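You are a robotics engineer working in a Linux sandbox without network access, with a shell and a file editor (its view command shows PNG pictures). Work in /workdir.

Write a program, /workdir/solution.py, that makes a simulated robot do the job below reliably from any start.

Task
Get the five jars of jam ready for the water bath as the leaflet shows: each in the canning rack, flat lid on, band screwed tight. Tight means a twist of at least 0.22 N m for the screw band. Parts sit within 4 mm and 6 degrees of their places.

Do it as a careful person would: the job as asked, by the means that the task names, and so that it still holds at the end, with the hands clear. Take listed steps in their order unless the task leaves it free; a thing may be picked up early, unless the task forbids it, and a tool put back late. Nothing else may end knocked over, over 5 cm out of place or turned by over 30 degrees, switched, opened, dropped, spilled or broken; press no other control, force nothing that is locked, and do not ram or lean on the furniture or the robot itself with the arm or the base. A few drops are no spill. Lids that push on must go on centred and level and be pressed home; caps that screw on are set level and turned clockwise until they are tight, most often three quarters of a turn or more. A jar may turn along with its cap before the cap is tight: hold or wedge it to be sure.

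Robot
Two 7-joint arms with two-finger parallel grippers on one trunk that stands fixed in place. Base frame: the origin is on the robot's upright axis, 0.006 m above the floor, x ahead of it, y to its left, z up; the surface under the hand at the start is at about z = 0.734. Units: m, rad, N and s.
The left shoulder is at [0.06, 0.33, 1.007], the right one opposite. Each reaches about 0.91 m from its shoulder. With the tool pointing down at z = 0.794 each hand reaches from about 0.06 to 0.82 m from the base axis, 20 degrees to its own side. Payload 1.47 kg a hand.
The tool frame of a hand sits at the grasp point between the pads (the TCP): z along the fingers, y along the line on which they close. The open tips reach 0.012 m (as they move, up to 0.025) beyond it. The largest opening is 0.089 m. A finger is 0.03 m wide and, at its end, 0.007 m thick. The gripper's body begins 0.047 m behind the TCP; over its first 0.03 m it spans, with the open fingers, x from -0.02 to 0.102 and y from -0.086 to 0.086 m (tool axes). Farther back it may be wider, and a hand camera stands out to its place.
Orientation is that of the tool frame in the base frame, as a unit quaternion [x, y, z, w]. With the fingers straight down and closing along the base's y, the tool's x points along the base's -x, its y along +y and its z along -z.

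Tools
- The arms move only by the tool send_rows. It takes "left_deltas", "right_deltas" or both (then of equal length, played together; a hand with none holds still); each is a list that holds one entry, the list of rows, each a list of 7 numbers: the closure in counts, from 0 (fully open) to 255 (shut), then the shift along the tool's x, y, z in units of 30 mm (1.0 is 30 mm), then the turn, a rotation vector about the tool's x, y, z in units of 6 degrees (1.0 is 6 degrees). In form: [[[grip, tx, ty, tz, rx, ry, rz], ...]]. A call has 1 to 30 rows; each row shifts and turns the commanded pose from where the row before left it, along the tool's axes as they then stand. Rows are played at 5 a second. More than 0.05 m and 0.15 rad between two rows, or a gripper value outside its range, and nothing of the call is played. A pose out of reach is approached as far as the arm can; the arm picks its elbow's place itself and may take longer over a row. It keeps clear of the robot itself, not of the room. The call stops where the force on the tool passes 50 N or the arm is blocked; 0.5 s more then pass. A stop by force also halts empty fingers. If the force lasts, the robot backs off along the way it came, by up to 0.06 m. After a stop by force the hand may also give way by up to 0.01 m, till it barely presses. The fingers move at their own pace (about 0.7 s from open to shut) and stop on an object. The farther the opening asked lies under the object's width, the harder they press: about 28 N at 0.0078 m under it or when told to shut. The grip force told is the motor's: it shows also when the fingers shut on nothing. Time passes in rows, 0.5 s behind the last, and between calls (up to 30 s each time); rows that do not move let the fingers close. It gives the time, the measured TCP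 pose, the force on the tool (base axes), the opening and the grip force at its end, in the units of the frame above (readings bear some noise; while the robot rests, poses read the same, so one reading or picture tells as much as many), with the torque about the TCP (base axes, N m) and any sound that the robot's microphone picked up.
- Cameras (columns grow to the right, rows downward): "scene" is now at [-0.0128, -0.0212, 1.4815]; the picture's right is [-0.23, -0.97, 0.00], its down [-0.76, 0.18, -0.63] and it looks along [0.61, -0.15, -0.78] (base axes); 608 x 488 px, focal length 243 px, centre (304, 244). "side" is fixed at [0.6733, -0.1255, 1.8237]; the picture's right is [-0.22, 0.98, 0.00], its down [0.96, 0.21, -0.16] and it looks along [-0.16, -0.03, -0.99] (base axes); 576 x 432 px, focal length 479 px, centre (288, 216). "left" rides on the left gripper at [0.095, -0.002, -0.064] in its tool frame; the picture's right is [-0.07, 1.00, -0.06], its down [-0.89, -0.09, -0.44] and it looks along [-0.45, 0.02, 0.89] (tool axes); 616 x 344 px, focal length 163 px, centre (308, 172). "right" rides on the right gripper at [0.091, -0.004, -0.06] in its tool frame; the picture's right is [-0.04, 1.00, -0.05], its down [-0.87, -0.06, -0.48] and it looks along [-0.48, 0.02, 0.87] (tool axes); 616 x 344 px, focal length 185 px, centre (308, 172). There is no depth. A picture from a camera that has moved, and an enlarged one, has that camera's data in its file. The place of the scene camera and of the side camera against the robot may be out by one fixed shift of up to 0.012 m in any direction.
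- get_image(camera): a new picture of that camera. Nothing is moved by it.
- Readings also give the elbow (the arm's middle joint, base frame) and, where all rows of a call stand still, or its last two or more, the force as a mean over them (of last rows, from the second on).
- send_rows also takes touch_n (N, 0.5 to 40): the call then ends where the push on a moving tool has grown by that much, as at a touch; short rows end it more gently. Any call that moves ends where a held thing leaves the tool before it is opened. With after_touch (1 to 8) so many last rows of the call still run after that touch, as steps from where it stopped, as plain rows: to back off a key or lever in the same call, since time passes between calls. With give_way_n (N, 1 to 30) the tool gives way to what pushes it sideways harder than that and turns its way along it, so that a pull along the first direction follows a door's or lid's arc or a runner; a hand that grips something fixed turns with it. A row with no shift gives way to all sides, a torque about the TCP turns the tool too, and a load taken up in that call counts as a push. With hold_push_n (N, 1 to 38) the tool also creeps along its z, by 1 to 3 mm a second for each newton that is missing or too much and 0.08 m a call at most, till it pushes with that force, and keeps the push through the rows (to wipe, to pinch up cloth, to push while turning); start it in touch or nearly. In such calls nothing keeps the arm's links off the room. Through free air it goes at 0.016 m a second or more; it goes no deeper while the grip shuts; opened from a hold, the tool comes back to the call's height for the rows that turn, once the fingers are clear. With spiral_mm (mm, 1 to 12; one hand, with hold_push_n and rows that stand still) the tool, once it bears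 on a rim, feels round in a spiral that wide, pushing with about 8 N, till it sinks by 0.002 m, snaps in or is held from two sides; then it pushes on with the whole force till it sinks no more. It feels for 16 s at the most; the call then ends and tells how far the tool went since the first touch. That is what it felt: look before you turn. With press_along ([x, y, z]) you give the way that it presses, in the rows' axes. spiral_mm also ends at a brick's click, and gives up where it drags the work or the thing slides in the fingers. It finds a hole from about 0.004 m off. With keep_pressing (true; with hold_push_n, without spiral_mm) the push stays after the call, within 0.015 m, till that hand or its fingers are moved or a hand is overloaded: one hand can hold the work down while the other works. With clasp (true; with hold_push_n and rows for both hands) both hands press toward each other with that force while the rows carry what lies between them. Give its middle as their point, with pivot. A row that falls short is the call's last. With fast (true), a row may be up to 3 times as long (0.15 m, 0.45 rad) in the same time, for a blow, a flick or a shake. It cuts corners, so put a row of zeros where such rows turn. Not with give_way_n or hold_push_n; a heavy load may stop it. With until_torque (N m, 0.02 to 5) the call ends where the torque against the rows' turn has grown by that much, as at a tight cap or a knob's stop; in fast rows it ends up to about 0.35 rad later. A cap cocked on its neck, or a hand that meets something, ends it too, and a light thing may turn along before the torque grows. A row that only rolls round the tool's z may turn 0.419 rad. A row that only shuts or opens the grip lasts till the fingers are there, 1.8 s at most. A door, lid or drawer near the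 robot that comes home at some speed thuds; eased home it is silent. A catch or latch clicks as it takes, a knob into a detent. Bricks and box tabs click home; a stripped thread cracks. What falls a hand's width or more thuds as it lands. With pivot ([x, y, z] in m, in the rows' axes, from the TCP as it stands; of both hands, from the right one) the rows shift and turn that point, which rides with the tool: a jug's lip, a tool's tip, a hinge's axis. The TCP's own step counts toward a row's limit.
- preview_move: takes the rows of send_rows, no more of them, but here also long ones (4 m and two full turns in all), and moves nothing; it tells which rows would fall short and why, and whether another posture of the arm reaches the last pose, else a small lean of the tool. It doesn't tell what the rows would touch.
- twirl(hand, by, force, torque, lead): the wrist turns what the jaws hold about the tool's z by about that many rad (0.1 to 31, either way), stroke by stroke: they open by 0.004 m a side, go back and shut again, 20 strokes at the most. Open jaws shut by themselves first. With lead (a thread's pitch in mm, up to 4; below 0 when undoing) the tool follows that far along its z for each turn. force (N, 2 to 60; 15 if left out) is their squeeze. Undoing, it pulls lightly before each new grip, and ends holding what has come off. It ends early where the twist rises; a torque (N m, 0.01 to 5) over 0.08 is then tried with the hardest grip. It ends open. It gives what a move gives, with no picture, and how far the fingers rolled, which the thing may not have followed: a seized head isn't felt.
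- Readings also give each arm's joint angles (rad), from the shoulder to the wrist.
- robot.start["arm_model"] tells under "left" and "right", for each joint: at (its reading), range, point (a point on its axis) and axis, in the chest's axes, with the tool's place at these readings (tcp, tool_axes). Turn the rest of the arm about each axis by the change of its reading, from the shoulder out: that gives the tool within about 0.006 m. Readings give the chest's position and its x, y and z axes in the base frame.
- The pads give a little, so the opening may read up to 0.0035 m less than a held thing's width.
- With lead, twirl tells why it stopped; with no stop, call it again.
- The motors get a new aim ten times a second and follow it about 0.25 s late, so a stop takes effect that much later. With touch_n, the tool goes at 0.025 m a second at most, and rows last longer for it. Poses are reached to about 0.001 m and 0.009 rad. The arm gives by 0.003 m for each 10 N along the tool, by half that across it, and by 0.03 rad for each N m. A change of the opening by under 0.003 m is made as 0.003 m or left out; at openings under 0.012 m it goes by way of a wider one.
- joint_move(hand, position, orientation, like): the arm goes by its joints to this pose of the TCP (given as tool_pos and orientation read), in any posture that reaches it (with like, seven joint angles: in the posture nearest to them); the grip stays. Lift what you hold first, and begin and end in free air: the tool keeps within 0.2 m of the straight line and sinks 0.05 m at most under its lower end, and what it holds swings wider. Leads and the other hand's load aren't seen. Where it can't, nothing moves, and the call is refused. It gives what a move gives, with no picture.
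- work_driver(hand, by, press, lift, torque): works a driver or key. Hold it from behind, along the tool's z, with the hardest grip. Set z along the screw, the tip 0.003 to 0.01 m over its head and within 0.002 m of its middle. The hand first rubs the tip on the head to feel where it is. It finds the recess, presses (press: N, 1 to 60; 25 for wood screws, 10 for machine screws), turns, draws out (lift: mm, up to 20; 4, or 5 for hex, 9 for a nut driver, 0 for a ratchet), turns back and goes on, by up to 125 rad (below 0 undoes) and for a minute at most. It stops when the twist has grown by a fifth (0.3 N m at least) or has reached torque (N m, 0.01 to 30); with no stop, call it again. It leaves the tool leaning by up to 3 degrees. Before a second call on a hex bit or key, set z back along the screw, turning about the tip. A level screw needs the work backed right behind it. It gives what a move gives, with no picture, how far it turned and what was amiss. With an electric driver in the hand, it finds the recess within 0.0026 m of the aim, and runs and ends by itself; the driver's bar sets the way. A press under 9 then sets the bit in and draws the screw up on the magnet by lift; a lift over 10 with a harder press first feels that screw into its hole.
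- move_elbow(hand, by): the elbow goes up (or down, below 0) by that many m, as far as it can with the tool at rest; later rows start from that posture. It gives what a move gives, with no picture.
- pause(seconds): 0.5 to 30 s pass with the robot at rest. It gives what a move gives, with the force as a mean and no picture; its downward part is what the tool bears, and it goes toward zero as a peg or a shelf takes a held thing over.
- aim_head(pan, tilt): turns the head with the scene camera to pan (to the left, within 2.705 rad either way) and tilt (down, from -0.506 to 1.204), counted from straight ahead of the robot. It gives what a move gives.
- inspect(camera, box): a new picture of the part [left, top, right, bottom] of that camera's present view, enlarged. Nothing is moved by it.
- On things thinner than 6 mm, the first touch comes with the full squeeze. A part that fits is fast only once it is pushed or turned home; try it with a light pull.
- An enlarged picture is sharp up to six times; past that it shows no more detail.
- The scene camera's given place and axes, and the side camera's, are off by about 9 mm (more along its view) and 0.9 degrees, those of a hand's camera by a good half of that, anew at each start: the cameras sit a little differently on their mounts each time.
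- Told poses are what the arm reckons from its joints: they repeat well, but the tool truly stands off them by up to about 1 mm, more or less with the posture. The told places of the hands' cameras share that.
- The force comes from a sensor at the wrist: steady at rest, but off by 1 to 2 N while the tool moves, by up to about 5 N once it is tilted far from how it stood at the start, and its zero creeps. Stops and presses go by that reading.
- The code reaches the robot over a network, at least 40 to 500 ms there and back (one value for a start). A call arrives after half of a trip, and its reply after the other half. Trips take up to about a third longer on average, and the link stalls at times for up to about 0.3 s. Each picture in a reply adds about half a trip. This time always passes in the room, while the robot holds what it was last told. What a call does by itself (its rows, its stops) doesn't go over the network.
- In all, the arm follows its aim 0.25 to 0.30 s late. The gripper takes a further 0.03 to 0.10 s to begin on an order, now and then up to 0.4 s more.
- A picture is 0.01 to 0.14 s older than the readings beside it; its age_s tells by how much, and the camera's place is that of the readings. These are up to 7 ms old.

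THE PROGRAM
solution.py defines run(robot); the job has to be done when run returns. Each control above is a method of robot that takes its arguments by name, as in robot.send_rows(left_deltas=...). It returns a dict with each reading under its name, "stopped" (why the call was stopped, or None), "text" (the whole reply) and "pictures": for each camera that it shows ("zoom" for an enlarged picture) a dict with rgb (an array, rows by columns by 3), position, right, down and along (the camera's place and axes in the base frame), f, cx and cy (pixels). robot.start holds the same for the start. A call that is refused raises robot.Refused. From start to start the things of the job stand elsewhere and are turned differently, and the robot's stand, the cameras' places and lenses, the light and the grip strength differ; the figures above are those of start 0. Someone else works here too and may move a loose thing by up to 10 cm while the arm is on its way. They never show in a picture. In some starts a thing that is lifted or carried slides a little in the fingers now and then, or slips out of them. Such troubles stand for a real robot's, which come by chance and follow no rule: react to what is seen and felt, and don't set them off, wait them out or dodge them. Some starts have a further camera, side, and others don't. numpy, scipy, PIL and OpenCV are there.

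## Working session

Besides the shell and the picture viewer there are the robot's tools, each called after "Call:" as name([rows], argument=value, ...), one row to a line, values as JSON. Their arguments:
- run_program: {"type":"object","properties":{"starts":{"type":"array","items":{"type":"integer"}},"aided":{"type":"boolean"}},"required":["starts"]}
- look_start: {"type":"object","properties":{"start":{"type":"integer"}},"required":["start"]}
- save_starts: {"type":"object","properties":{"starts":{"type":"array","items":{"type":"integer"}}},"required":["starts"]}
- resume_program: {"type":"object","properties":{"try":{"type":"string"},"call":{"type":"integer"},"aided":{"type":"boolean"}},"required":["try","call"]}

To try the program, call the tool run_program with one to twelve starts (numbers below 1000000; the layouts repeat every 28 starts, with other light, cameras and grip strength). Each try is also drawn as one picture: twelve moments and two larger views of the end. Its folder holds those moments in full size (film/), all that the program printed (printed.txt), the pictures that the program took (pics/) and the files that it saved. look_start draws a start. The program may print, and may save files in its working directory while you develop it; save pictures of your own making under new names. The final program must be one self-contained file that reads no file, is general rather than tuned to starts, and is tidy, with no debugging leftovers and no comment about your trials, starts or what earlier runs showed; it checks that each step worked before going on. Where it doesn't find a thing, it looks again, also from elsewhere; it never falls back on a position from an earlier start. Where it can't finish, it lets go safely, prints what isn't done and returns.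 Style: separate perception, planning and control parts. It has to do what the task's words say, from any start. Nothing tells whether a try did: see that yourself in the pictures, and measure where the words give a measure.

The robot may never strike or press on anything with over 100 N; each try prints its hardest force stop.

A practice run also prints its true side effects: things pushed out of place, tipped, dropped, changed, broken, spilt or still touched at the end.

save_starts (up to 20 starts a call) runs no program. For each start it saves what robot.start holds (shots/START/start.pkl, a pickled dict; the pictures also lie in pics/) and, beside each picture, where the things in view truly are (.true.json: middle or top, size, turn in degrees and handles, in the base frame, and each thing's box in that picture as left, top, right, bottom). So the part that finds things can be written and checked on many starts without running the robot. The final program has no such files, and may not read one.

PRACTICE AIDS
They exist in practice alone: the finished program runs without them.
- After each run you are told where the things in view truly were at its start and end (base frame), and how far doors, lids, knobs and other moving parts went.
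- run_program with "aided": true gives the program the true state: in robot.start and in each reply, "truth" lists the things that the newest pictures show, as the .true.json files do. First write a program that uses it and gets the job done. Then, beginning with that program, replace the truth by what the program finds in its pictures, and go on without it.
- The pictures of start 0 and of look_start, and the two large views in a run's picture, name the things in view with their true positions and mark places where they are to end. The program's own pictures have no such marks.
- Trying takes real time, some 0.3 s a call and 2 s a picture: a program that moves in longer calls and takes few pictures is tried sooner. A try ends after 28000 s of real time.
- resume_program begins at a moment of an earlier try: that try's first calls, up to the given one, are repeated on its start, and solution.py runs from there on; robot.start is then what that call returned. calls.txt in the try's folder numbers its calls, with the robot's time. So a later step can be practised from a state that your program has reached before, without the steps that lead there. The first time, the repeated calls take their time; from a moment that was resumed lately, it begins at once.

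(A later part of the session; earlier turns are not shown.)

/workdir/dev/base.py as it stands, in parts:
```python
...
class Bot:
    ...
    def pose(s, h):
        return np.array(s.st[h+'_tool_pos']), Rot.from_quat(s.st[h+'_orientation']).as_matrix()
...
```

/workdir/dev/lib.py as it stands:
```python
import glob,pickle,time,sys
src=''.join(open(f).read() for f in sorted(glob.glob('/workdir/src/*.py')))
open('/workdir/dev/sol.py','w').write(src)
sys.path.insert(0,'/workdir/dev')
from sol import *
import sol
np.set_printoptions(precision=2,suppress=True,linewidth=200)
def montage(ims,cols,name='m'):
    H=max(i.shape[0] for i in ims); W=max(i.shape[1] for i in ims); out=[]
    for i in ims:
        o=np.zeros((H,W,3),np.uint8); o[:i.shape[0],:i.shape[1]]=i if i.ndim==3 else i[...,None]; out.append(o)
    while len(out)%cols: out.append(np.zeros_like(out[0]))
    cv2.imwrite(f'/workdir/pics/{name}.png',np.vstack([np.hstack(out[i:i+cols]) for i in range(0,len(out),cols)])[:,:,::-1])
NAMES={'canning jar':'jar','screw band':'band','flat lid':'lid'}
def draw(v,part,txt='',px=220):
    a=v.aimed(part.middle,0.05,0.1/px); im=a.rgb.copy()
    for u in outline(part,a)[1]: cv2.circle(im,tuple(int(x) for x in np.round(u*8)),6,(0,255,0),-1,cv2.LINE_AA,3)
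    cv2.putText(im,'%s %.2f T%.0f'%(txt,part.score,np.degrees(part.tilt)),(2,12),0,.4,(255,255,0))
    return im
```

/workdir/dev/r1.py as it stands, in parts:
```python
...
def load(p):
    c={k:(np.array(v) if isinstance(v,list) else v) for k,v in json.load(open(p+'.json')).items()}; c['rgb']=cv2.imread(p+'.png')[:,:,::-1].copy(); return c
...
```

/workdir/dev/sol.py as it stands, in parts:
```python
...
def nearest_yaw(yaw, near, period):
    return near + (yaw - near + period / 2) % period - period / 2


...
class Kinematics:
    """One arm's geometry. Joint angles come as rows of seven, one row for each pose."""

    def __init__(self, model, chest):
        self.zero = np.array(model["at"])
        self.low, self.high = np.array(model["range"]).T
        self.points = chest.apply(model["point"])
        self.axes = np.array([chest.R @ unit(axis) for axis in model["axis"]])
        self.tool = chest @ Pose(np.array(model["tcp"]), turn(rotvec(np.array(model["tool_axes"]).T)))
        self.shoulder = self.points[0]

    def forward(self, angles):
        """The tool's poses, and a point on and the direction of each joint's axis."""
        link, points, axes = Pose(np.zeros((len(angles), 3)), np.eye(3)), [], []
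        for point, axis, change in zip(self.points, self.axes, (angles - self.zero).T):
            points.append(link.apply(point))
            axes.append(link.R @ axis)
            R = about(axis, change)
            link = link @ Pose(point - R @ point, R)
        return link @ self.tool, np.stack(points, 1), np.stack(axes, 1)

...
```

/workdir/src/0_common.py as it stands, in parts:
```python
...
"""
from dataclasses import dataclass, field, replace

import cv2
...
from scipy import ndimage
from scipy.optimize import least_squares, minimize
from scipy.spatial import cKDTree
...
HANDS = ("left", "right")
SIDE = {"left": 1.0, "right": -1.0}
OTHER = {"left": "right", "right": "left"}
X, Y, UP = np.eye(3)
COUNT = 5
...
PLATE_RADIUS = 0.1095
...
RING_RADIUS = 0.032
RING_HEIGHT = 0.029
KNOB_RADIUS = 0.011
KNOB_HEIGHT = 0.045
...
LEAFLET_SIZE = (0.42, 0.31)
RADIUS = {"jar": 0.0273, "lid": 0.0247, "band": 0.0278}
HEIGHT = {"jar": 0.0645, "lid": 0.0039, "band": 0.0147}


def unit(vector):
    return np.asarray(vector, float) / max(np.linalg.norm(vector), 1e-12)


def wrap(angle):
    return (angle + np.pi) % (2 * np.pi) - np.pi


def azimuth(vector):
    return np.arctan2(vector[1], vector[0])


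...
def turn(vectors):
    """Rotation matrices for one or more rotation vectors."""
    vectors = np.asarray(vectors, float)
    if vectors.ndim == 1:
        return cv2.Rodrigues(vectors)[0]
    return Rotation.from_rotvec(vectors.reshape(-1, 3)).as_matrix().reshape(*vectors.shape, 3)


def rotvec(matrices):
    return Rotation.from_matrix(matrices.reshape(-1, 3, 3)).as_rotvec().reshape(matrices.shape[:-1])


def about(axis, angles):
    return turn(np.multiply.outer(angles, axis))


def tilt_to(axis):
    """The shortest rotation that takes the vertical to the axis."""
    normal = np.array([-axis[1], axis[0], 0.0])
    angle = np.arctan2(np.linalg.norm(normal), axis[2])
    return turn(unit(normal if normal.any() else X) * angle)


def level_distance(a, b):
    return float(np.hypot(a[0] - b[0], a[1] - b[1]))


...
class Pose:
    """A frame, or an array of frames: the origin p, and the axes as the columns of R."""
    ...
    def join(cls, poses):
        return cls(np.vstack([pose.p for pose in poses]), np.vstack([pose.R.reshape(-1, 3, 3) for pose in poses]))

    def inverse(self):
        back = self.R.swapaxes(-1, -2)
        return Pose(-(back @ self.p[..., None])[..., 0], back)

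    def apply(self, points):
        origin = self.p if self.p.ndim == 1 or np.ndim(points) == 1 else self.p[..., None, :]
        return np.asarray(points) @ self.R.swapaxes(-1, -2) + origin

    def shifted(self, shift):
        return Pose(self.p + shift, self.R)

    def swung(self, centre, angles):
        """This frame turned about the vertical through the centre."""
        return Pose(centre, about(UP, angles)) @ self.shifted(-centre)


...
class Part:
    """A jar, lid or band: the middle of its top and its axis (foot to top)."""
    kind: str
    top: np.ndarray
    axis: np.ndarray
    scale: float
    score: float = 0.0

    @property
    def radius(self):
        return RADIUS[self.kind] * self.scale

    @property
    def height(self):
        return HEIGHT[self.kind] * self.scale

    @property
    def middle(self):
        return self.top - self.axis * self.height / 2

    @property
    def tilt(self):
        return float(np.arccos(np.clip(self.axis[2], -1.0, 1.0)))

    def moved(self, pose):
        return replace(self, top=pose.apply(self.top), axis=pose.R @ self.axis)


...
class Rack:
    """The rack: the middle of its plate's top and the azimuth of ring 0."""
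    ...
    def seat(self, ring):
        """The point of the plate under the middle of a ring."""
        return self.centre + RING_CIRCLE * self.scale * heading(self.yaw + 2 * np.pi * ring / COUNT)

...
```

View /workdir/pics/m.png

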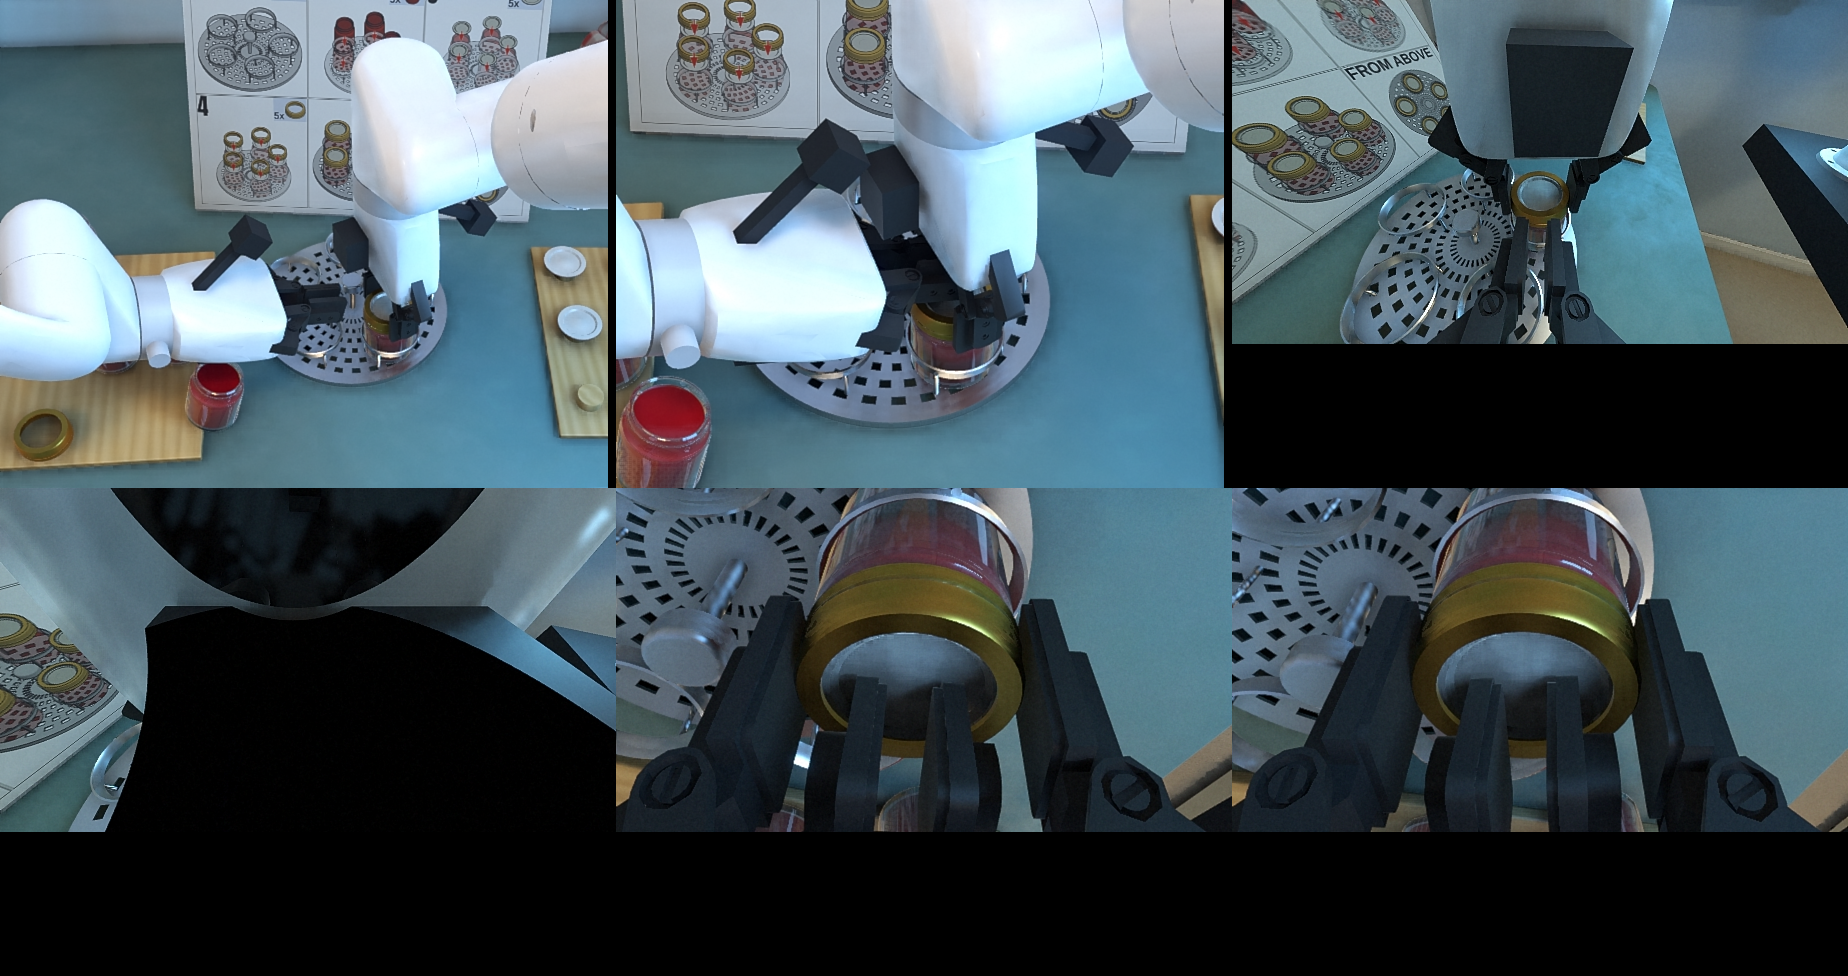

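```bash
cd /workdir && cat > src/3_model.py <<'E'


# =============================================================================
# Planning: what the arms reach and what is in their way
# =============================================================================

class Kinematics:
    """One arm's geometry. Joint angles come as rows of seven, one row for each pose."""

    def __init__(self, model, chest):
        self.zero = np.array(model["at"])
        self.low, self.high = np.array(model["range"]).T
        self.points = chest.apply(model["point"])
        self.axes = np.array([chest.R @ unit(axis) for axis in model["axis"]])
        self.tool = chest @ Pose(np.array(model["tcp"]), turn(rotvec(np.array(model["tool_axes"]).T)))
        self.shoulder = self.points[0]
        self.roll_sign = np.sign(self.axes[6] @ self.tool.R[:, 2])
        self.length = np.linalg.norm(np.diff(self.points[[0, 3, 4]], axis=0), axis=1).sum()

    def forward(self, angles):
        """The tool's poses, and a point on and the direction of each joint's axis."""
        link, points, axes = Pose(np.zeros((len(angles), 3)), np.eye(3)), [], []
        for point, axis, change in zip(self.points, self.axes, (angles - self.zero).T):
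            points.append(link.apply(point))
            axes.append(link.R @ axis)
            R = about(axis, change)
            link = link @ Pose(point - R @ point, R)
        return link @ self.tool, np.stack(points, 1), np.stack(axes, 1)

    def solve(self, goals, wrist=(0.0, 1.2)):
        """Elbow-up postures for the goals, and their costs: infinite where out of reach."""
        angles = np.tile([0.0, 0.25, 0.0, 1.7, *wrist, 0.0], (len(goals), 1))
        angles[:, 0] = self.axes[0, 2] * azimuth((goals.p - 0.25 * goals.R[:, :, 2] - self.shoulder).T)
        for _ in range(14):
            tool, points, axes = self.forward(angles)
            rest = tool.R.swapaxes(1, 2) @ goals.R
            roll = np.arctan2(rest[:, 1, 0] - rest[:, 0, 1], rest[:, 0, 0] + rest[:, 1, 1])
            miss = np.c_[goals.p - tool.p, 0.2 * rotvec(goals.R @ (tool.R @ about(UP, roll)).swapaxes(1, 2))]
            rates = np.concatenate([np.cross(axes, tool.p[:, None] - points), 0.2 * axes], 2)
            change = rates @ np.linalg.solve(rates.swapaxes(1, 2) @ rates + 1e-4 * np.eye(6), miss[..., None])
            angles = angles + change[..., 0] / np.maximum(1.0, np.abs(change).max(1) / 0.4)
            angles[:, 6] = wrap(angles[:, 6] + self.roll_sign * roll)
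        span = np.linalg.norm(points[:, 4] - self.shoulder, axis=1)
        leeway = np.minimum(angles - self.low, self.high - angles)
        cost = (penalty(self.length - span, 0.015, 0.06) + penalty(span, 0.17, 0.28)
                + penalty(leeway[:, :6].min(1), 0.1, 0.4) + penalty(leeway[:, 6], 0.3, 0.8))
        return angles, np.where(np.linalg.norm(miss, axis=1) < 0.001, cost, np.inf)

    def winding(self, start, roll, goal, goal_roll):
        """The turn about the vertical between two poses that keeps the wrist within its range."""
        swing = azimuth(goal.R[:, 1]) - azimuth(start.R[:, 1])
        arm = azimuth(goal.p - self.shoulder) - azimuth(start.p - self.shoulder)
        return nearest_yaw(swing, arm - self.roll_sign * (goal_roll - roll), 2 * np.pi)


def penalty(margin, least, enough):
    """0 for an ample margin, rising to 1 at the least one, infinite below it."""
    return np.where(margin < least, np.inf, np.clip((enough - margin) / (enough - least), 0, 1) ** 2)


def tip_length(opening):
    """How far the fingertips reach beyond the tool point."""
    return np.interp(opening, [0.0, 0.042, 0.054, 0.072, 0.089], [0.025, 0.0233, 0.0215, 0.018, 0.012])


def box_distance(points, low, high):
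    outside = np.maximum(low - points, points - high)
    return np.linalg.norm(np.maximum(outside, 0), axis=-1) + np.minimum(outside.max(-1), 0)


class Shape:
    """A hand as boxes in its tool frame, with the fingers anywhere between two openings."""

    def __init__(self, camera, narrow, wide):
        tip, inner, outer = tip_length(narrow), narrow / 2, wide / 2
        finger = np.array([[[-PAD_HALF_WIDTH, inner, tip - 0.04], [PAD_HALF_WIDTH, outer + 0.0075, tip]],
                           [[-0.009, inner, tip - 0.045], [0.009, outer + 0.0135, tip - 0.009]],
                           [[-0.018, inner, tip - 0.062], [0.018, outer + 0.026, tip - 0.04]],
                           [[-0.012, inner, tip - 0.095], [0.012, outer + 0.046, tip - 0.06]]])
        body = np.array([[[-0.028, -0.053, -0.09], [0.028, 0.053, -0.047]],
                         [[-0.038, -0.053, -0.16], [0.038, 0.053, -0.09]],
                         [[-0.057, -0.028, -0.122], [-0.028, 0.028, -0.083]],
                         [[-0.043, -0.058, -0.3], [0.043, 0.058, -0.16]],
                         [[0.03, -0.008, -0.135], [camera[0], 0.008, camera[2] - 0.02]],
                         camera + np.array([[-0.015, -0.015, -0.04], [0.025, 0.015, 0.002]])])
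        body += np.array([-0.004, 0.004])[:, None]
        self.boxes = np.vstack([finger, np.sort(finger * [1, -1, 1], axis=1), body])
        spacings = [0.007, 0.007, 0.02, 0.02] * 2 + [0.025] * len(body)
        self.points = np.vstack([self.skin(*box, spacing) for box, spacing in zip(self.boxes, spacings)])

    @staticmethod
    def skin(low, high, spacing):
        sides = [np.linspace(a, b, int(np.ceil((b - a) / spacing)) + 1) for a, b in zip(low, high)]
        points = np.stack(np.meshgrid(*sides), -1).reshape(-1, 3)
        return points[((points == low) | (points == high)).sum(1) >= 2]

    def distance(self, points):
        return min(box_distance(points, *box).min() for box in self.boxes)


class Obstacles:
    """The things on the table as upright cylinders, with the leaflet and the ground."""

    def __init__(self, rack, parts, leaflet, ground):
        self.rack, self.leaflet, self.ground = rack, leaflet, ground
        tops = [(rack.centre, PLATE_RADIUS), (rack.centre + UP * KNOB_HEIGHT * rack.scale, KNOB_RADIUS)]
        tops += [(rack.seat(ring) + UP * RING_HEIGHT * rack.scale, RING_RADIUS) for ring in range(COUNT)]
        for part in parts:
            steps = JAR_PROFILE if part.kind == "jar" else [(RADIUS[part.kind], 0.0)]
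            highest = part.top + UP * part.radius * np.sin(part.tilt)
            tops += [(highest - part.axis * depth * rack.scale, radius) for radius, depth in steps]
        self.cylinders = [(top, radius * rack.scale) for top, radius in tops]

    def to_leaflet(self, points):
        if self.leaflet is None:
            return np.full(np.shape(points)[:-1], np.inf)
        width, length = LEAFLET_SIZE
        return box_distance(self.leaflet.inverse().apply(points), [0.0, -width / 2, -0.1], [0.3, width / 2, length])

    def clearance(self, points):
        """For each row of points, the least distance from anything but the ground."""
        least = np.minimum(self.to_leaflet(points).min(1) - 0.01, 0.03)
        for top, radius in self.cylinders:
            rows, columns = np.nonzero(points[..., 2] < top[2] + 0.03)
            offsets = points[rows, columns] - top
            np.minimum.at(least, rows, np.maximum(np.hypot(offsets[:, 0], offsets[:, 1]) - radius, offsets[:, 2]))
        return least

    def cost(self, poses, shape):
        """How tight the poses are for the hand; far to the sides there may be walls."""
        points = poses.apply(shape.points)
        aside = np.maximum(np.abs(points[..., 1] - self.rack.centre[1]).max(1) - 0.5, 0)
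        grounded = (points[..., 2] - self.ground.height(points)).min(1) < 0.001
        return np.where(grounded, np.inf, 2 * penalty(self.clearance(points), 0.0005, 0.012) + 15 * aside)


# =============================================================================
# Planning: holds, strokes and paths
# =============================================================================

YAWS = np.radians(np.arange(0, 360, 10))
LEANS = np.radians([0, 8, 16, 24, 32, -8, -16])
# How far the fingertips go under a part's top, the preferred depth first.
DEPTHS = {"jar": (0.031,), "lid": (0.0045, 0.0028), "band": (0.012, 0.009, 0.006)}
LEAST_DEPTH = {"jar": 0.0235, "lid": 0.0025, "band": 0.004}
# How much wider than a part the jaws open, on the table and in the rack.
WIDE, SNUG = 0.018, 0.009


def pointing(lean):
    """The tool's axes, fingers down and camera ahead, with the wrist leaning back."""
    return about(Y, -lean) @ np.diag([1.0, -1.0, -1.0])


def hold_at(part, lean, depth):
    """The tool in the part's frame when its fingertips are that far under the top."""
    R = pointing(lean)
    return Pose(-UP * depth - R[:, 2] * tip_length(2 * part.radius), R)


def holds_of(part):
    """The ways to hold a part, with what each costs."""
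    for lean in LEANS:
        for depth in DEPTHS[part.kind]:
            if part.kind != "lid":
                depth -= PAD_HALF_WIDTH * abs(np.sin(lean)) / part.scale
            if depth >= LEAST_DEPTH[part.kind]:
                yield hold_at(part, lean, depth * part.scale), abs(lean) + 200 * (DEPTHS[part.kind][0] - depth)


def around(part, hold, yaws=YAWS):
    """The tool's poses for a hold, all round the part's axis."""
    return Pose(part.top, tilt_to(part.axis) @ about(UP, yaws)) @ hold


def between(start, goal, step, swing=0.0):
    """Evenly spaced poses up to the goal, turning by the swing about the vertical on the way."""
    rest = rotvec(start.R.T @ about(UP, -swing) @ goal.R)
    count = max(np.linalg.norm(goal.p - start.p) / step, (abs(swing) + np.linalg.norm(rest)) / TURN_STEP, 1)
    shares = np.linspace(0, 1, int(np.ceil(count)) + 1)[1:]
    return Pose(start.p + np.outer(shares, goal.p - start.p),
                about(UP, swing * shares) @ start.R @ about(rest, shares))


@dataclass
class Twist:
    """Where the turning hand holds a band while the other one presses on the lid."""
    hand: str
    grip: Pose
    press: Pose
    approach: Pose
    ready: Pose
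    posture: np.ndarray


class Planner:
    def __init__(self, kinematics, cameras):
        self.kinematics, self.cameras = kinematics, cameras

    def shape(self, hand, part, spare):
        return Shape(self.cameras[hand], 2 * part.radius, 2 * part.radius + spare)

    def rate(self, hand, poses, shape, obstacles):
        """The cost of working at each pose, coming from above, and the wrist's roll there."""
        height = obstacles.rack.table + CARRY_HEIGHT
        angles, cost = self.kinematics[hand].solve(poses.shifted(np.outer(height - poses.p[:, 2], UP)))
        fit = np.isfinite(cost)
        if fit.any():
            cost[fit] += obstacles.cost(poses[fit], shape)
        return cost, angles[:, 6]

    def hold_costs(self, hand, part, spare, obstacles):
        """For each way to hold the part, the cost of the best pose that holds it so."""
        if level_distance(part.top, self.kinematics[hand].shoulder) > 0.87:
            return np.array([np.inf for _ in holds_of(part)])
        shape = self.shape(hand, part, spare)
        poses = Pose.join([around(part, hold, YAWS[::2]) for hold, _ in holds_of(part)])
        return self.rate(hand, poses, shape, obstacles)[0].reshape(-1, len(YAWS[::2])).min(1)

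    def transfer(self, parts, places, obstacles_without, busy):
        """Which hand takes which part to which place next, so that all can be served."""
        own = np.array([cost for _, cost in holds_of(parts[0])])
        picks, puts = (np.array([[self.hold_costs(hand, part, spare, obstacles_without(part)) for hand in HANDS]
                                 for part in group]) for group, spare in ((parts, WIDE), (places, SNUG)))
        costs = (picks[:, None] + puts[None] + own).min(3)
        pairs = list(zip(*linear_sum_assignment(np.minimum(costs.min(2), 50.0))))
        change = [0.0 if hand == busy else 0.2 for hand in HANDS]
        cost, i, j, h = min((costs[i, j, h] + change[h] + 3 * parts[i].failures, i, j, h)
                            for i, j in pairs for h in (0, 1))
        if not np.isfinite(cost):
            raise Mishap(f"no hand can bring a {parts[0].kind} to the rack")
        return HANDS[h], i, j, puts[j, h] + own

    def best_pose(self, hand, part, holds, spare, obstacles, roll):
        """The cheapest pose for any of the holds (with their costs), near the wrist's present roll."""
        poses = Pose.join([around(part, hold) for hold, _ in holds])
        cost, rolls = self.rate(hand, poses, self.shape(hand, part, spare), obstacles)
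        cost += np.repeat([extra for _, extra in holds], len(YAWS)) + 0.06 * np.abs(rolls - roll)
        if not np.isfinite(cost.min()):
            raise Mishap(f"the {hand} hand has no room at the {part.kind}")
        return poses[cost.argmin()]

    def stroke(self, hand, band, holds, obstacles):
        """The start and the angle of the longest clockwise turn, for the first hold that turns well."""
        strokes = []
        for rank, hold in enumerate(holds):
            poses = around(band, hold, -YAWS)
            cost, rolls = self.rate(hand, poses, self.shape(hand, band, SNUG), obstacles)
            free = np.isfinite(cost + np.roll(cost, -1)) & (np.abs(np.roll(rolls, -1) - rolls) < 1.0)
            angles = YAWS[[np.roll(free, -start).argmin() for start in range(len(YAWS))]]
            strokes.append((min(angles.max(), 3.5) - 0.2 * rank, poses[angles.argmax()], angles.max()))
        _, start, angle = max(strokes, key=lambda stroke: stroke[0])
        if angle < 0.15:
            raise Mishap(f"the {hand} hand has no room to turn the band")
        return start, angle

    def twists(self, band, obstacles):
        """The ways to tighten a band with two hands, the best first."""
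        options = []
        for hand in HANDS:
            other = OTHER[hand]
            turner, presser = self.shape(hand, band, SNUG), Shape(self.cameras[other], PRESS_OPENING, PRESS_OPENING)
            for lean, slope in np.radians([[16, 24], [24, 24], [16, 30], [24, 30]]):
                hold = hold_at(band, -lean, DEPTHS["band"][0] * band.scale)
                R = pointing(np.pi / 2 - slope)
                touch = Pose(-UP * LID_RECESS * band.scale - R @ [-PAD_HALF_WIDTH, 0, tip_length(PRESS_OPENING)], R)
                gap = min(turner.distance((hold.swung(UP, swing).inverse() @ touch).apply(presser.points))
                          for swing in (-TWIST_STROKE / 2, TWIST_STROKE / 2))
                grips, presses = around(band, hold, YAWS + TWIST_STROKE / 2), around(band, touch)
                approaches = around(band, touch.shifted(-0.045 * X + 0.02 * UP))
                readies = around(band, touch.shifted(-0.12 * X + 0.13 * UP))
                shared = (self.rate(hand, grips, turner, obstacles)[0] + obstacles.cost(presses, presser)
                          + self.rate(hand, grips.swung(band.top, -TWIST_STROKE), turner, obstacles)[0]
                          + penalty(gap, 0.0, 0.006) + lean + slope)
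                for wrist in ((0.0, -0.6), (1.2, 1.0), (-1.2, 1.0), (1.2, -1.0), (-1.2, -1.0)):
                    low, low_cost = self.kinematics[other].solve(presses, wrist)
                    high, high_cost = self.kinematics[other].solve(readies, wrist)
                    cost = (shared + low_cost + high_cost + penalty(1.2 - np.abs(high - low).max(1), 0.0, 0.7)
                            + penalty(-SIDE[other] * np.sin(YAWS), 0.3, 0.9))
                    options += [(cost[k], Twist(hand, grips[k], presses[k], approaches[k], readies[k], high[k]))
                                for k in np.flatnonzero(np.isfinite(cost))]
        return [twist for _, twist in sorted(options, key=lambda option: option[0])]

    def path(self, hand, start, roll, goal, obstacles, step):
        """Poses from one place in free air to another, round the leaflet if need be."""
        kinematics = self.kinematics[hand]
        swing = kinematics.winding(start, roll, goal, kinematics.solve(goal[None])[0][0, 6])
        poses = between(start, goal, step, swing)
        if obstacles is None or len(poses) < 3:
            return poses
        points = Shape(self.cameras[hand], 0.05, 0.08).points
        wanted = min(0.03, obstacles.to_leaflet(Pose.join([start, goal]).apply(points)).min() - 0.003)
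        for detour in (0.0, 0.04, 0.08, 0.12, 0.16):
            poses = between(start, goal, step / (1 + 8 * detour), swing)
            bow = np.sin(np.linspace(0, np.pi, len(poses) + 1)[1:]) * min(detour, 0.008 * len(poses))
            poses = poses.shifted(np.outer(bow, 0.5 * UP - X))
            if obstacles.to_leaflet(poses.apply(points)).min() > wanted:
                return poses
        raise Mishap(f"the leaflet is in the way of the {hand} hand")

    def lookouts(self, hand, point, obstacles, attitudes):
        """Poses in reach from which the hand's camera sees the point, turned and tilted as asked."""
        kinematics, shape = self.kinematics[hand], Shape(self.cameras[hand], 0.05, 0.089)
        outward = about(UP, azimuth(point - kinematics.shoulder))
        for yaw, back, aside in attitudes:
            R = outward @ turn([aside, -back, 0.0]) @ about(UP, yaw) @ pointing(0.0)
            place = point - 0.12 * R[:, 2] - 0.03 * R[:, 0]
            place[2] = obstacles.rack.table + CARRY_HEIGHT
            poses = Pose(place - np.outer(np.arange(0, 0.16, 0.01), outward[:, 0]), R)
            good = (kinematics.solve(poses)[1] < 1.5) & (obstacles.clearance(poses.apply(shape.points)) > 0.025)
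            if good.any():
                yield poses[good.argmax()]

    def park(self, hand):
        """High and to its own side, out of the head camera's way."""
        return Pose(np.array([0.33, 0.38 * SIDE[hand], 1.12]), about(UP, -0.5 * SIDE[hand]) @ pointing(0.0))
E
python - <<'E'
s=open('/workdir/src/0_common.py').read()
s=s.replace('least_squares, minimize','least_squares, linear_sum_assignment')
s=s.replace('''"band": 0.0147}
''','''"band": 0.0147}
JAR_PROFILE = [(0.025, 0.0), (0.0273, 0.014), (0.0273, 0.04)]
LID_RECESS = 0.004

PAD_HALF_WIDTH = 0.016
TURN_STEP = 0.14
CARRY_HEIGHT = 0.17
PRESS_OPENING = 0.012
TWIST_STROKE = 0.3


class Mishap(Exception):
    """A step didn't work out as planned."""
''')
s=s.replace('''    score: float = 0.0
''','''    score: float = 0.0
    failures: int = 0
''')
open('/workdir/src/0_common.py','w').write(s)
E
cat > dev/t_plan.py <<'E'
from lib import *
import json
class G:
    def __init__(s,z): s.z=z
    def height(s,p): return s.z
for s in map(int,sys.argv[1:]):
    things={}
    for f in glob.glob(f'shots/{s}/pics/*.true.json'):
        for t in json.load(open(f))['things']: things[(t['name'],tuple(t['centre']))]=t
    d=pickle.load(open(f'shots/{s}/start.pkl','rb'))
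    T=[t for t in things.values() if 'rack' in t['name']][0]; sc=T['size'][0]/.219
    rack=Rack(np.r_[T['centre'][:2],T['foot_top_z'][0]+.007*sc],np.radians(T['yaw']+90),sc)
    parts=[Part(NAMES[t['name']],t['centre']+UP*HEIGHT[NAMES[t['name']]]*sc/2,UP,sc) for t in things.values() if t['name'] in NAMES]
    chest=Pose(np.array(d['chest position']),np.array(d['chest axes']).T)
    P=Planner({h:Kinematics(d['arm_model'][h],chest) for h in HANDS},{h:np.array([.095,0,-.062]) for h in HANDS})
    leaf=Pose(np.r_[rack.centre[0]+.1095*sc+.03,rack.centre[1],rack.table],about(Y,.5))
    ob=lambda w=None:Obstacles(rack,[p for p in parts if p is not w and (w is None or level_distance(p.top,w.top)>0.01)],leaf,G(rack.table))
    print('==',s,rack.centre,round(sc,2))
    for k,h in (('jar',.0645),('lid',.0655),('band',.0675)):
        loose=[p for p in parts if p.kind==k]; places=[Part(k,rack.seat(r)+UP*h*sc,UP,sc) for r in range(5)]; out=[];t0=time.time()
        while loose:
            try: hand,i,j,c=P.transfer(loose,places,ob,None)
            except Mishap as e: print(e,[p.top for p in loose]); break
            p=loose.pop(i); q=places.pop(j)
            g=P.best_pose(hand,p,[(h,x) for (h,_),x in zip(holds_of(p),c)],WIDE,ob(p),0)
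            o='%s%d'%(hand[0],np.degrees(np.arcsin(g.R[2,0])).round())
            if k=='band':
                try:
                    a1=P.stroke(hand,q,[Pose(p.top,np.eye(3)).inverse()@g],ob(q))[1]
                    st,a=P.stroke(hand,q,[hold_at(q,l,.012*sc) for l in LEANS[:5]],ob(q)); o+='(%d,%d@%d)'%(np.degrees(a1),np.degrees(a),np.degrees(np.arcsin(st.R[2,0])).round())
                except Mishap as e: o+=str(e)
            out.append(o); parts.remove(p); parts.append(q)
        parts+=places
        print('  ',k,*out,'t%.1f'%(time.time()-t0))
    out=[];t0=time.time()
    for b in [p for p in parts if p.kind=='band' and level_distance(p.top,rack.centre)<.1]:
        tw=P.twists(b,ob(b))
        out.append('none' if not tw else '%s n%d A%d l%d e%d w%s'%(tw[0].hand[0],len(tw),np.degrees(azimuth(-tw[0].press.R[:,2])),np.degrees(np.arcsin(tw[0].grip.R[2,0])).round(),np.degrees(np.arcsin(-tw[0].press.R[2,2])).round(),tw[0].posture[4:].round(1)))
    print('  ',*out,'t%.1f'%(time.time()-t0),sep=' | ')
E
(python dev/t_plan.py 0 1 2 3 4 5 6 7 8 > /tmp/a.txt 2>&1 &  python dev/t_plan.py 9 10 11 12 13 14 15 16 17 > /tmp/b.txt 2>&1; wait); cat /tmp/a.txt /tmp/b.txt
```

```text
== 0 [ 0.6  -0.2   0.74] 1.0
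   jar r0 r0 l8 r8 l16 t1.5
   lid r0 r0 r0 r0 r0 t3.3
   band r0(310,310@0) r0(300,300@0) r0(310,310@0) l8(190,310@0) r8(300,300@0) t3.6
   | r n16 A89 l-24 e24 w[ 1.3  1.1 -2. ] | r n99 A140 l-24 e30 w[ 0.7 -0.5 -0.4] | r n29 A110 l-24 e30 w[-1.  0. -0.] | r n150 A70 l-24 e30 w[ 1.1  1.4 -2. ] | r n107 A130 l-24 e24 w[-0.6 -0.8  0.2] | t3.9
== 1 [0.59 0.04 0.75] 0.99
   jar l0 l0 l0 r0 l0 t1.8
   lid r0 r0 r0 l8 r8 t3.7
   band l0(300,300@0) r0(310,310@0) l0(310,310@0) r0(300,300@0) l0(310,310@0) t3.6
   | r n147 A80 l-24 e30 w[ 0.9  1.5 -2.2] | l n172 A-70 l-24 e30 w[ 0.8  1.5 -2.1] | l n60 A-80 l-24 e30 w[ 0.7  1.3 -1.9] | r n78 A110 l-24 e30 w[-1.8 -0.9  1. ] | l n76 A-110 l-24 e30 w[-1.8 -0.8  1. ] | t4.1
== 2 [ 0.61 -0.03  0.75] 0.99
   jar l0 r0 l0 l0 r8 t1.8
   lid r0 r0 r0 r8 r8 t3.8
   band l0(300,300@0) r0(310,310@0) r0(310,310@0) l16(119,140@24) l0(310,310@0) t3.2
   | l n148 A-80 l-24 e30 w[ 0.9  1.5 -2.2] | r n48 A110 l-24 e30 w[-1.8 -0.8  1.1] | r n172 A70 l-24 e30 w[ 0.8  1.5 -2.1] | r n35 A89 l-24 e30 w[ 1.1  1.3 -2. ] | l n59 A-110 l-24 e30 w[-1.9 -0.9  1. ] | t4.2
== 3 [ 0.62 -0.07  0.75] 0.99
   jar l0 r0 r0 l8 r8 t1.7
   lid r0 r0 r0 r8 r8 t3.4
   band l0(310,310@0) r0(300,300@0) l0(300,300@0) r0(300,300@0) l0(300,300@0) t3.9
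   | r n163 A70 l-24 e30 w[ 0.7  1.5 -2. ] | r n38 A99 l-24 e30 w[ 1.4  0.9 -2. ] | l n49 A-100 l-24 e30 w[ 1.2  1.1 -2.1] | r n24 A89 l-24 e30 w[ 0.8  1.  -1.8] | l n150 A-80 l-24 e30 w[ 0.8  1.5 -2.2] | t3.8
== 4 [ 0.55 -0.2   0.75] 0.95
   jar r0 r0 l0 r0 l-8 t1.5
   lid r0 r0 r0 r0 r0 t3.2
   band r0(310,310@0) r0(300,300@0) r0(310,310@0) l0(300,300@0) l-8(70,310@0) t3.9
   | r n34 A80 l-24 e30 w[ 0.8  1.  -1.8] | r n124 A140 l-24 e30 w[ 0.9 -0.6 -0.5] | r n27 A110 l-24 e30 w[ 1.8  0.4 -2.1] | r n162 A70 l-24 e30 w[ 1.1  1.3 -2.1] | l n115 A-100 l-24 e30 w[-2.2 -1.3  0.9] | t4.0
== 5 [ 0.58 -0.11  0.75] 1.1
   jar r0 l0 r0 l0 r0 t1.7
   lid r0 r0 r0 r0 r0 t3.5
   band l0(300,300@0) r0(300,300@0) l0(310,310@0) r0(310,310@0) r0(310,310@0) t4.1
   | r n136 A70 l-24 e30 w[ 0.9  1.4 -2.1] | r n22 A80 l-24 e30 w[ 0.7  1.2 -1.8] | l n129 A-100 l-24 e24 w[-2.1 -1.3  0.7] | r n69 A89 l-24 e30 w[ 1.3  1.  -2. ] | r n96 A110 l-24 e24 w[-1.7 -1.   0.8] | t4.0
== 6 [ 0.64 -0.01  0.76] 1.1
   jar l0 l0 r0 l0 l16 t1.3
   lid r0 r0 r0 r16 r16 t2.5
   band l0(300,300@0) l0(310,310@0) r0(310,310@0) r16(110,130@24) l0(310,310@0) t2.9
   | r n113 A80 l-24 e24 w[ 0.9  1.5 -2.1] | l n131 A-80 l-24 e30 w[ 0.9  1.4 -2.1] | r n32 A99 l-24 e30 w[ 1.3  1.  -2. ] | none | l n20 A-90 l-24 e30 w[ 1.1  1.2 -2. ] | t3.3
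== 7 [0.56 0.06 0.74] 1.08
   jar l0 l0 l0 l0 l0 t1.6
   lid r0 r0 r0 l0 r8 t3.7
   band l0(310,310@0) l0(300,300@0) l0(300,300@0) r0(300,300@0) r0(310,310@0) t3.9
   | r n45 A80 l-24 e30 w[ 0.7  1.5 -2. ] | l n88 A-90 l-24 e30 w[ 1.3  1.  -2.1] | r n129 A99 l-24 e30 w[-2.1 -1.2  0.7] | l n92 A-110 l-24 e24 w[-1.7 -1.   0.8] | l n144 A-70 l-24 e24 w[ 0.9  1.5 -2.2] | t3.7
== 8 [0.46 0.07 0.74] 1.05
   jar l0 l0 l0 l0 l0 t1.7
   lid l0 r0 l0 r0 l0 t4.2
   band r0(300,300@0) r0(310,310@0) l0(310,310@0) l0(310,310@0) r0(300,300@0) t3.5
   | l n94 A-80 l-24 e30 w[ 1.1  1.2 -2.1] | l n107 A-80 l-24 e30 w[-2.1 -1.2  0.8] | r n90 A120 l-24 e24 w[-1.8 -1.2  0.4] | r n111 A89 l-24 e24 w[-2.2 -1.4  0.6] | r n106 A99 l-24 e30 w[-1.9 -1.1  0.7] | t3.8
== 9 [0.49 0.02 0.74] 1.0
   jar l0 l0 r0 l0 l0 t2.0
   lid r0 r0 r0 r0 l0 t4.2
   band l0(300,300@0) l0(300,300@0) r0(300,300@0) l0(300,300@0) r0(310,310@0) t3.7
   | l n106 A-70 l-24 e30 w[ 0.8  1.4 -2.1] | r n132 A89 l-24 e30 w[-2.1 -1.2  0.7] | l n110 A-80 l-24 e24 w[-2.2 -1.4  0.8] | l n105 A-90 l-24 e30 w[-2.  -1.1  0.9] | l n104 A-120 l-24 e30 w[-1.5 -1.   0.6] | t4.0
== 10 [ 0.62 -0.08  0.74] 0.99
   jar r0 l0 l0 r0 l16 t1.5
   lid r0 r0 r0 r8 r-8 t3.3
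   band r0(300,300@0) l0(300,300@0) r0(300,300@0) l0(310,310@0) r0(300,300@0) t4.0
   | r n46 A99 l-24 e30 w[ 1.4  0.8 -2. ] | l n148 A-80 l-24 e30 w[ 0.8  1.5 -2.2] | l n49 A-90 l-24 e30 w[ 1.1  1.3 -2.1] | r n150 A70 l-24 e30 w[ 0.7  1.4 -2. ] | r n30 A89 l-24 e30 w[ 0.8  1.  -1.8] | t4.0
== 11 [0.62 0.04 0.75] 1.07
   jar l0 l0 l0 r0 l8 t1.7
   lid r0 r0 r0 l8 r16 t3.4
   band l0(300,300@0) r0(310,310@0) l0(310,310@0) r0(310,310@0) l8(130,150@16) t3.9
   | l n25 A-100 l-24 e30 w[ 1.3  0.9 -2. ] | l n162 A-90 l-24 e24 w[-2.1 -1.3  1. ] | r n134 A80 l-24 e24 w[ 0.9  1.5 -2.2] | r n51 A99 l-24 e30 w[ 1.3  1.  -2. ] | l n14 A-90 l-24 e30 w[ 0.8  1.1 -1.8] | t4.1
== 12 [ 0.51 -0.21  0.74] 1.01
   jar r0 r0 l0 r0 r0 t1.8
   lid r0 r0 r0 r0 r0 t3.4
   band r0(310,310@0) r0(300,300@0) r0(310,310@0) l0(310,310@0) l-16(90,310@0) t3.8
   | r n68 A89 l-24 e30 w[ 1.3  0.9 -2. ] | r n138 A140 l-24 e30 w[ 1.  -0.6 -0.6] | r n42 A110 l-24 e30 w[-1.3 -0.7  0.9] | r n157 A70 l-24 e30 w[ 1.1  1.2 -2.1] | l n128 A-100 l-24 e30 w[-2.2 -1.3  0.8] | t3.7
== 13 [ 0.6  -0.18  0.75] 0.95
   jar r0 l0 l8 r8 l16 t1.4
   lid r0 r0 r0 r0 r0 t3.1
   band r0(310,310@0) r0(300,300@0) r0(300,300@0) l8(119,140@16) l0(310,310@0) t3.7
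   | r n11 A89 l-16 e24 w[ 1.3  1.1 -2. ] | r n60 A120 l-24 e30 w[-1.4 -0.7  0.8] | r n51 A89 l-24 e30 w[ 1.3  0.9 -1.9] | r n131 A120 l-24 e30 w[-0.8 -0.6  0.4] | r n130 A70 l-24 e24 w[ 1.1  1.5 -2.1] | t3.9
== 14 [ 0.57 -0.07  0.74] 1.06
   jar r0 l0 r0 l0 l0 t1.5
   lid r0 r0 r0 r0 r0 t3.3
   band l0(310,310@0) r0(300,300@0) r0(300,300@0) l0(300,300@0) l0(310,310@0) t3.7
   | r n144 A70 l-24 e24 w[ 0.9  1.5 -2.2] | l n43 A-80 l-24 e30 w[ 0.7  1.5 -2. ] | r n83 A89 l-24 e30 w[ 1.3  1.  -2.1] | r n81 A110 l-24 e24 w[-1.7 -1.   0.8] | l n141 A-100 l-24 e30 w[-2.1 -1.2  0.8] | t3.5
== 15 [0.63 0.04 0.75] 1.1
   jar l0 l0 l0 r0 l16 t1.4
   lid r0 r0 l0 r-8 l16 t3.3
   band l0(310,310@0) l0(310,310@0) l0(300,300@0) r0(310,310@0) l-16(40,150@24) t3.6
   | r n112 A80 l-24 e24 w[ 0.9  1.5 -2.2] | l n150 A-100 l-24 e24 w[-1.9 -1.1  0.9] | l n24 A-100 l-24 e30 w[ 1.3  0.9 -2. ] | r n63 A99 l-24 e30 w[ 1.2  1.1 -2. ] | l n7 A-90 l-24 e30 w[ 0.8  1.1 -1.8] | t3.7
== 16 [ 0.51 -0.11  0.75] 1.04
   jar r0 l0 r0 l0 l16 t1.6
   lid r0 r0 r0 r0 r0 t3.7
   band l0(300,300@0) r0(310,310@0) l0(310,310@0) r0(310,310@0) r0(300,300@0) t3.7
   | l n122 A-100 l-24 e30 w[-2.  -1.1  0.8] | r n102 A80 l-24 e30 w[ 1.1  1.3 -2.1] | r n147 A80 l-24 e30 w[-2.1 -1.2  0.9] | r n135 A140 l-24 e30 w[ 0.8 -0.7 -0.4] | r n86 A110 l-24 e30 w[-1.5 -0.7  0.8] | t3.8
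== 17 [0.55 0.09 0.74] 1.05
   jar l0 l0 l0 l0 l0 t1.6
   lid r0 r0 r0 l0 l8 t3.8
   band l0(310,310@0) l0(310,310@0) l0(310,310@0) l0(300,300@0) r0(310,310@0) t3.7
   | r n73 A80 l-24 e30 w[ 0.7  1.5 -2. ] | l n132 A-120 l-24 e30 w[-0.9 -0.7  0.4] | l n138 A-70 l-24 e30 w[ 0.9  1.4 -2.2] | l n75 A-100 l-24 e30 w[-1.9 -0.9  1.1] | l n101 A-120 l-24 e24 w[-1.3 -0.9  0.5] | t3.7
```

```bash
cd /workdir && python - <<'E'
s=open('/workdir/src/3_model.py').read()
a=s.index('    def twists('); b=s.index('    def path(')
s=s[:a]+'''    def twists(self, band, obstacles):
        """The ways to tighten a band with two hands, the best first."""
        options = []
        for hand, lean, slope in product(HANDS, np.radians([16, 23, 30]), np.radians([24, 30, 36])):
            other = OTHER[hand]
            turner, presser = self.shape(hand, band, SNUG), Shape(self.cameras[other], PRESS_OPENING, PRESS_OPENING)
            hold = hold_at(band, -lean, DEPTHS["band"][0] * band.scale)
            R = pointing(np.pi / 2 - slope)
            touch = Pose(-UP * LID_RECESS * band.scale - R @ [-PAD_HALF_WIDTH, 0, tip_length(PRESS_OPENING)], R)
            gap = min(turner.distance((hold.swung(UP, swing).inverse() @ touch).apply(presser.points))
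                      for swing in (-TWIST_STROKE / 2, TWIST_STROKE / 2))
            if gap < 0:
                continue
            grips = around(band, hold, YAWS + TWIST_STROKE / 2)
            ways_in = [around(band, touch.shifted(-back * X + up * UP))
                       for back, up in ((0.10, 0.08), (0.04, 0.02), (0.0, 0.0))]
            cost = (self.rate(hand, grips, turner, obstacles)[0] + obstacles.cost(ways_in[-1], presser)
                    + self.rate(hand, grips.swung(band.top, -TWIST_STROKE), turner, obstacles)[0]
                    + penalty(gap, 0.0, 0.006) + penalty(-SIDE[other] * np.sin(YAWS), 0.3, 0.9) + lean + 3 * slope)
            for poses in ways_in[::2]:
                angles, strain = self.kinematics[other].solve(poses, (0.9, 1.2))
                cost += strain + penalty(angles[:, 5], 0.4, 0.9)
            options += [(cost[k], Twist(hand, grips[k], *(poses[k] for poses in ways_in)))
                        for k in np.flatnonzero(np.isfinite(cost))]
        return [twist for _, twist in sorted(options, key=lambda option: option[0])]

'''+s[b:]
s=s.replace('''    press: Pose
    approach: Pose
    ready: Pose
    posture: np.ndarray
''','''    ready: Pose
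    approach: Pose
    press: Pose
''')
open('/workdir/src/3_model.py','w').write(s)
s=open('/workdir/src/0_common.py').read()
s=s.replace('from dataclasses import dataclass, field, replace\n','from dataclasses import dataclass, replace\nfrom itertools import product\n')
s=s.replace('''    def moved(self, pose):''','''    @property
    def frame(self):
        return Pose(self.top, tilt_to(self.axis))

    def moved(self, pose):''')
open('/workdir/src/0_common.py','w').write(s)
s=open('/workdir/dev/t_plan.py').read()
s=s.replace("tw[0].posture[4:].round(1)","P.kinematics[OTHER[tw[0].hand]].solve(tw[0].press[None],(.9,1.2))[0][0,4:].round(1)")
s=s.replace("        while loose:","        if len(sys.argv)>5: parts=[p for p in parts if p not in loose]; loose=[]\n        while loose:").replace("        print('  ',k,","        if out: print('  ',k,")
open('/workdir/dev/t_plan.py','w').write(s)
E
(python dev/t_plan.py 0 1 2 3 4 5 6 7 8 > /tmp/a.txt 2>&1 &  python dev/t_plan.py 9 10 11 12 13 14 15 16 17 > /tmp/b.txt 2>&1; wait); cat /tmp/a.txt /tmp/b.txt | sed 's/ w\[[^]]*\]//g'
```

```text
== 0 [ 0.6  -0.2   0.74] 1.0
   | r n17 A89 l-23 e24 | l n30 A-90 l-30 e30 | r n66 A70 l-23 e24 | l n34 A-80 l-30 e24 | r n6 A89 l-23 e30 | t2.6
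== 1 [0.59 0.04 0.75] 0.99
   | l n43 A-80 l-23 e24 | l n30 A-100 l-23 e30 | r n64 A80 l-23 e24 | l n66 A-70 l-23 e24 | r n41 A99 l-23 e30 | t2.6
== 2 [ 0.61 -0.03  0.75] 0.99
   | r n30 A89 l-23 e24 | l n34 A-100 l-23 e30 | r n72 A70 l-23 e24 | l n66 A-80 l-23 e24 | r n26 A99 l-23 e30 | t2.6
== 3 [ 0.62 -0.07  0.75] 0.99
   | r n24 A89 l-23 e24 | l n29 A-100 l-30 e30 | r n69 A70 l-23 e24 | l n69 A-80 l-23 e24 | r n17 A89 l-23 e30 | t2.6
== 4 [ 0.55 -0.2   0.75] 0.95
   | r n35 A80 l-23 e24 | l n38 A-100 l-23 e30 | r n72 A70 l-23 e24 | r n41 A59 l-23 e30 | r n11 A89 l-23 e30 | t2.7
== 5 [ 0.58 -0.11  0.75] 1.1
   | r n23 A80 l-23 e24 | r n46 A99 l-23 e24 | r n56 A80 l-23 e24 | l n56 A-90 l-23 e30 | r n28 A80 l-23 e30 | t2.7
== 6 [ 0.64 -0.01  0.76] 1.1
   | none | l n17 A-90 l-23 e30 | r n54 A80 l-23 e24 | l n62 A-90 l-23 e24 | r n19 A89 l-23 e30 | t2.3
== 7 [0.56 0.06 0.74] 1.08
   | r n46 A80 l-23 e24 | l n37 A-80 l-23 e30 | r n58 A80 l-23 e30 | l n46 A-70 l-23 e24 | l n49 A-100 l-23 e24 | t2.6
== 8 [0.46 0.07 0.74] 1.05
   | l n56 A-80 l-23 e24 | l n38 A-80 l-23 e30 | l n48 A-70 l-23 e30 | l n48 A-80 l-23 e30 | r n41 A80 l-23 e30 | t2.8
== 9 [0.49 0.02 0.74] 1.0
   | r n61 A80 l-23 e24 | l n36 A-90 l-23 e30 | r n60 A80 l-23 e30 | l n43 A-70 l-30 e24 | l n47 A-100 l-23 e24 | t2.8
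== 10 [ 0.62 -0.08  0.74] 0.99
   | r n24 A89 l-23 e24 | r n31 A99 l-23 e24 | r n67 A70 l-23 e24 | l n63 A-80 l-23 e24 | r n20 A89 l-23 e30 | t2.6
== 11 [0.62 0.04 0.75] 1.07
   | l n20 A-90 l-23 e24 | l n17 A-90 l-23 e30 | r n57 A80 l-23 e24 | l n69 A-90 l-23 e24 | r n32 A99 l-23 e30 | t2.6
== 12 [ 0.51 -0.21  0.74] 1.01
   | r n45 A80 l-23 e24 | l n40 A-100 l-23 e30 | r n66 A70 l-23 e24 | r n41 A59 l-23 e30 | r n16 A80 l-23 e30 | t2.6
== 13 [ 0.6  -0.18  0.75] 0.95
   | r n15 A89 l-16 e24 | r n36 A99 l-23 e24 | r n53 A70 l-23 e24 | l n57 A-90 l-23 e24 | r n9 A89 l-23 e30 | t2.6
== 14 [ 0.57 -0.07  0.74] 1.06
   | l n41 A-80 l-23 e24 | r n47 A99 l-23 e24 | r n46 A70 l-23 e24 | l n63 A-80 l-23 e30 | r n32 A80 l-23 e30 | t2.4
== 15 [0.63 0.04 0.75] 1.1
   | l n10 A-90 l-30 e24 | l n18 A-90 l-23 e30 | r n56 A80 l-23 e24 | l n66 A-70 l-23 e24 | l n34 A-80 l-23 e24 | t2.6
== 16 [ 0.51 -0.11  0.75] 1.04
   | r n63 A80 l-23 e24 | l n40 A-90 l-23 e30 | r n65 A70 l-23 e24 | r n47 A59 l-23 e30 | r n40 A89 l-23 e30 | t2.6
== 17 [0.55 0.09 0.74] 1.05
   | l n57 A-80 l-23 e24 | l n31 A-90 l-23 e30 | r n53 A89 l-23 e30 | l n58 A-70 l-23 e24 | r n49 A89 l-23 e30 | t2.7
```

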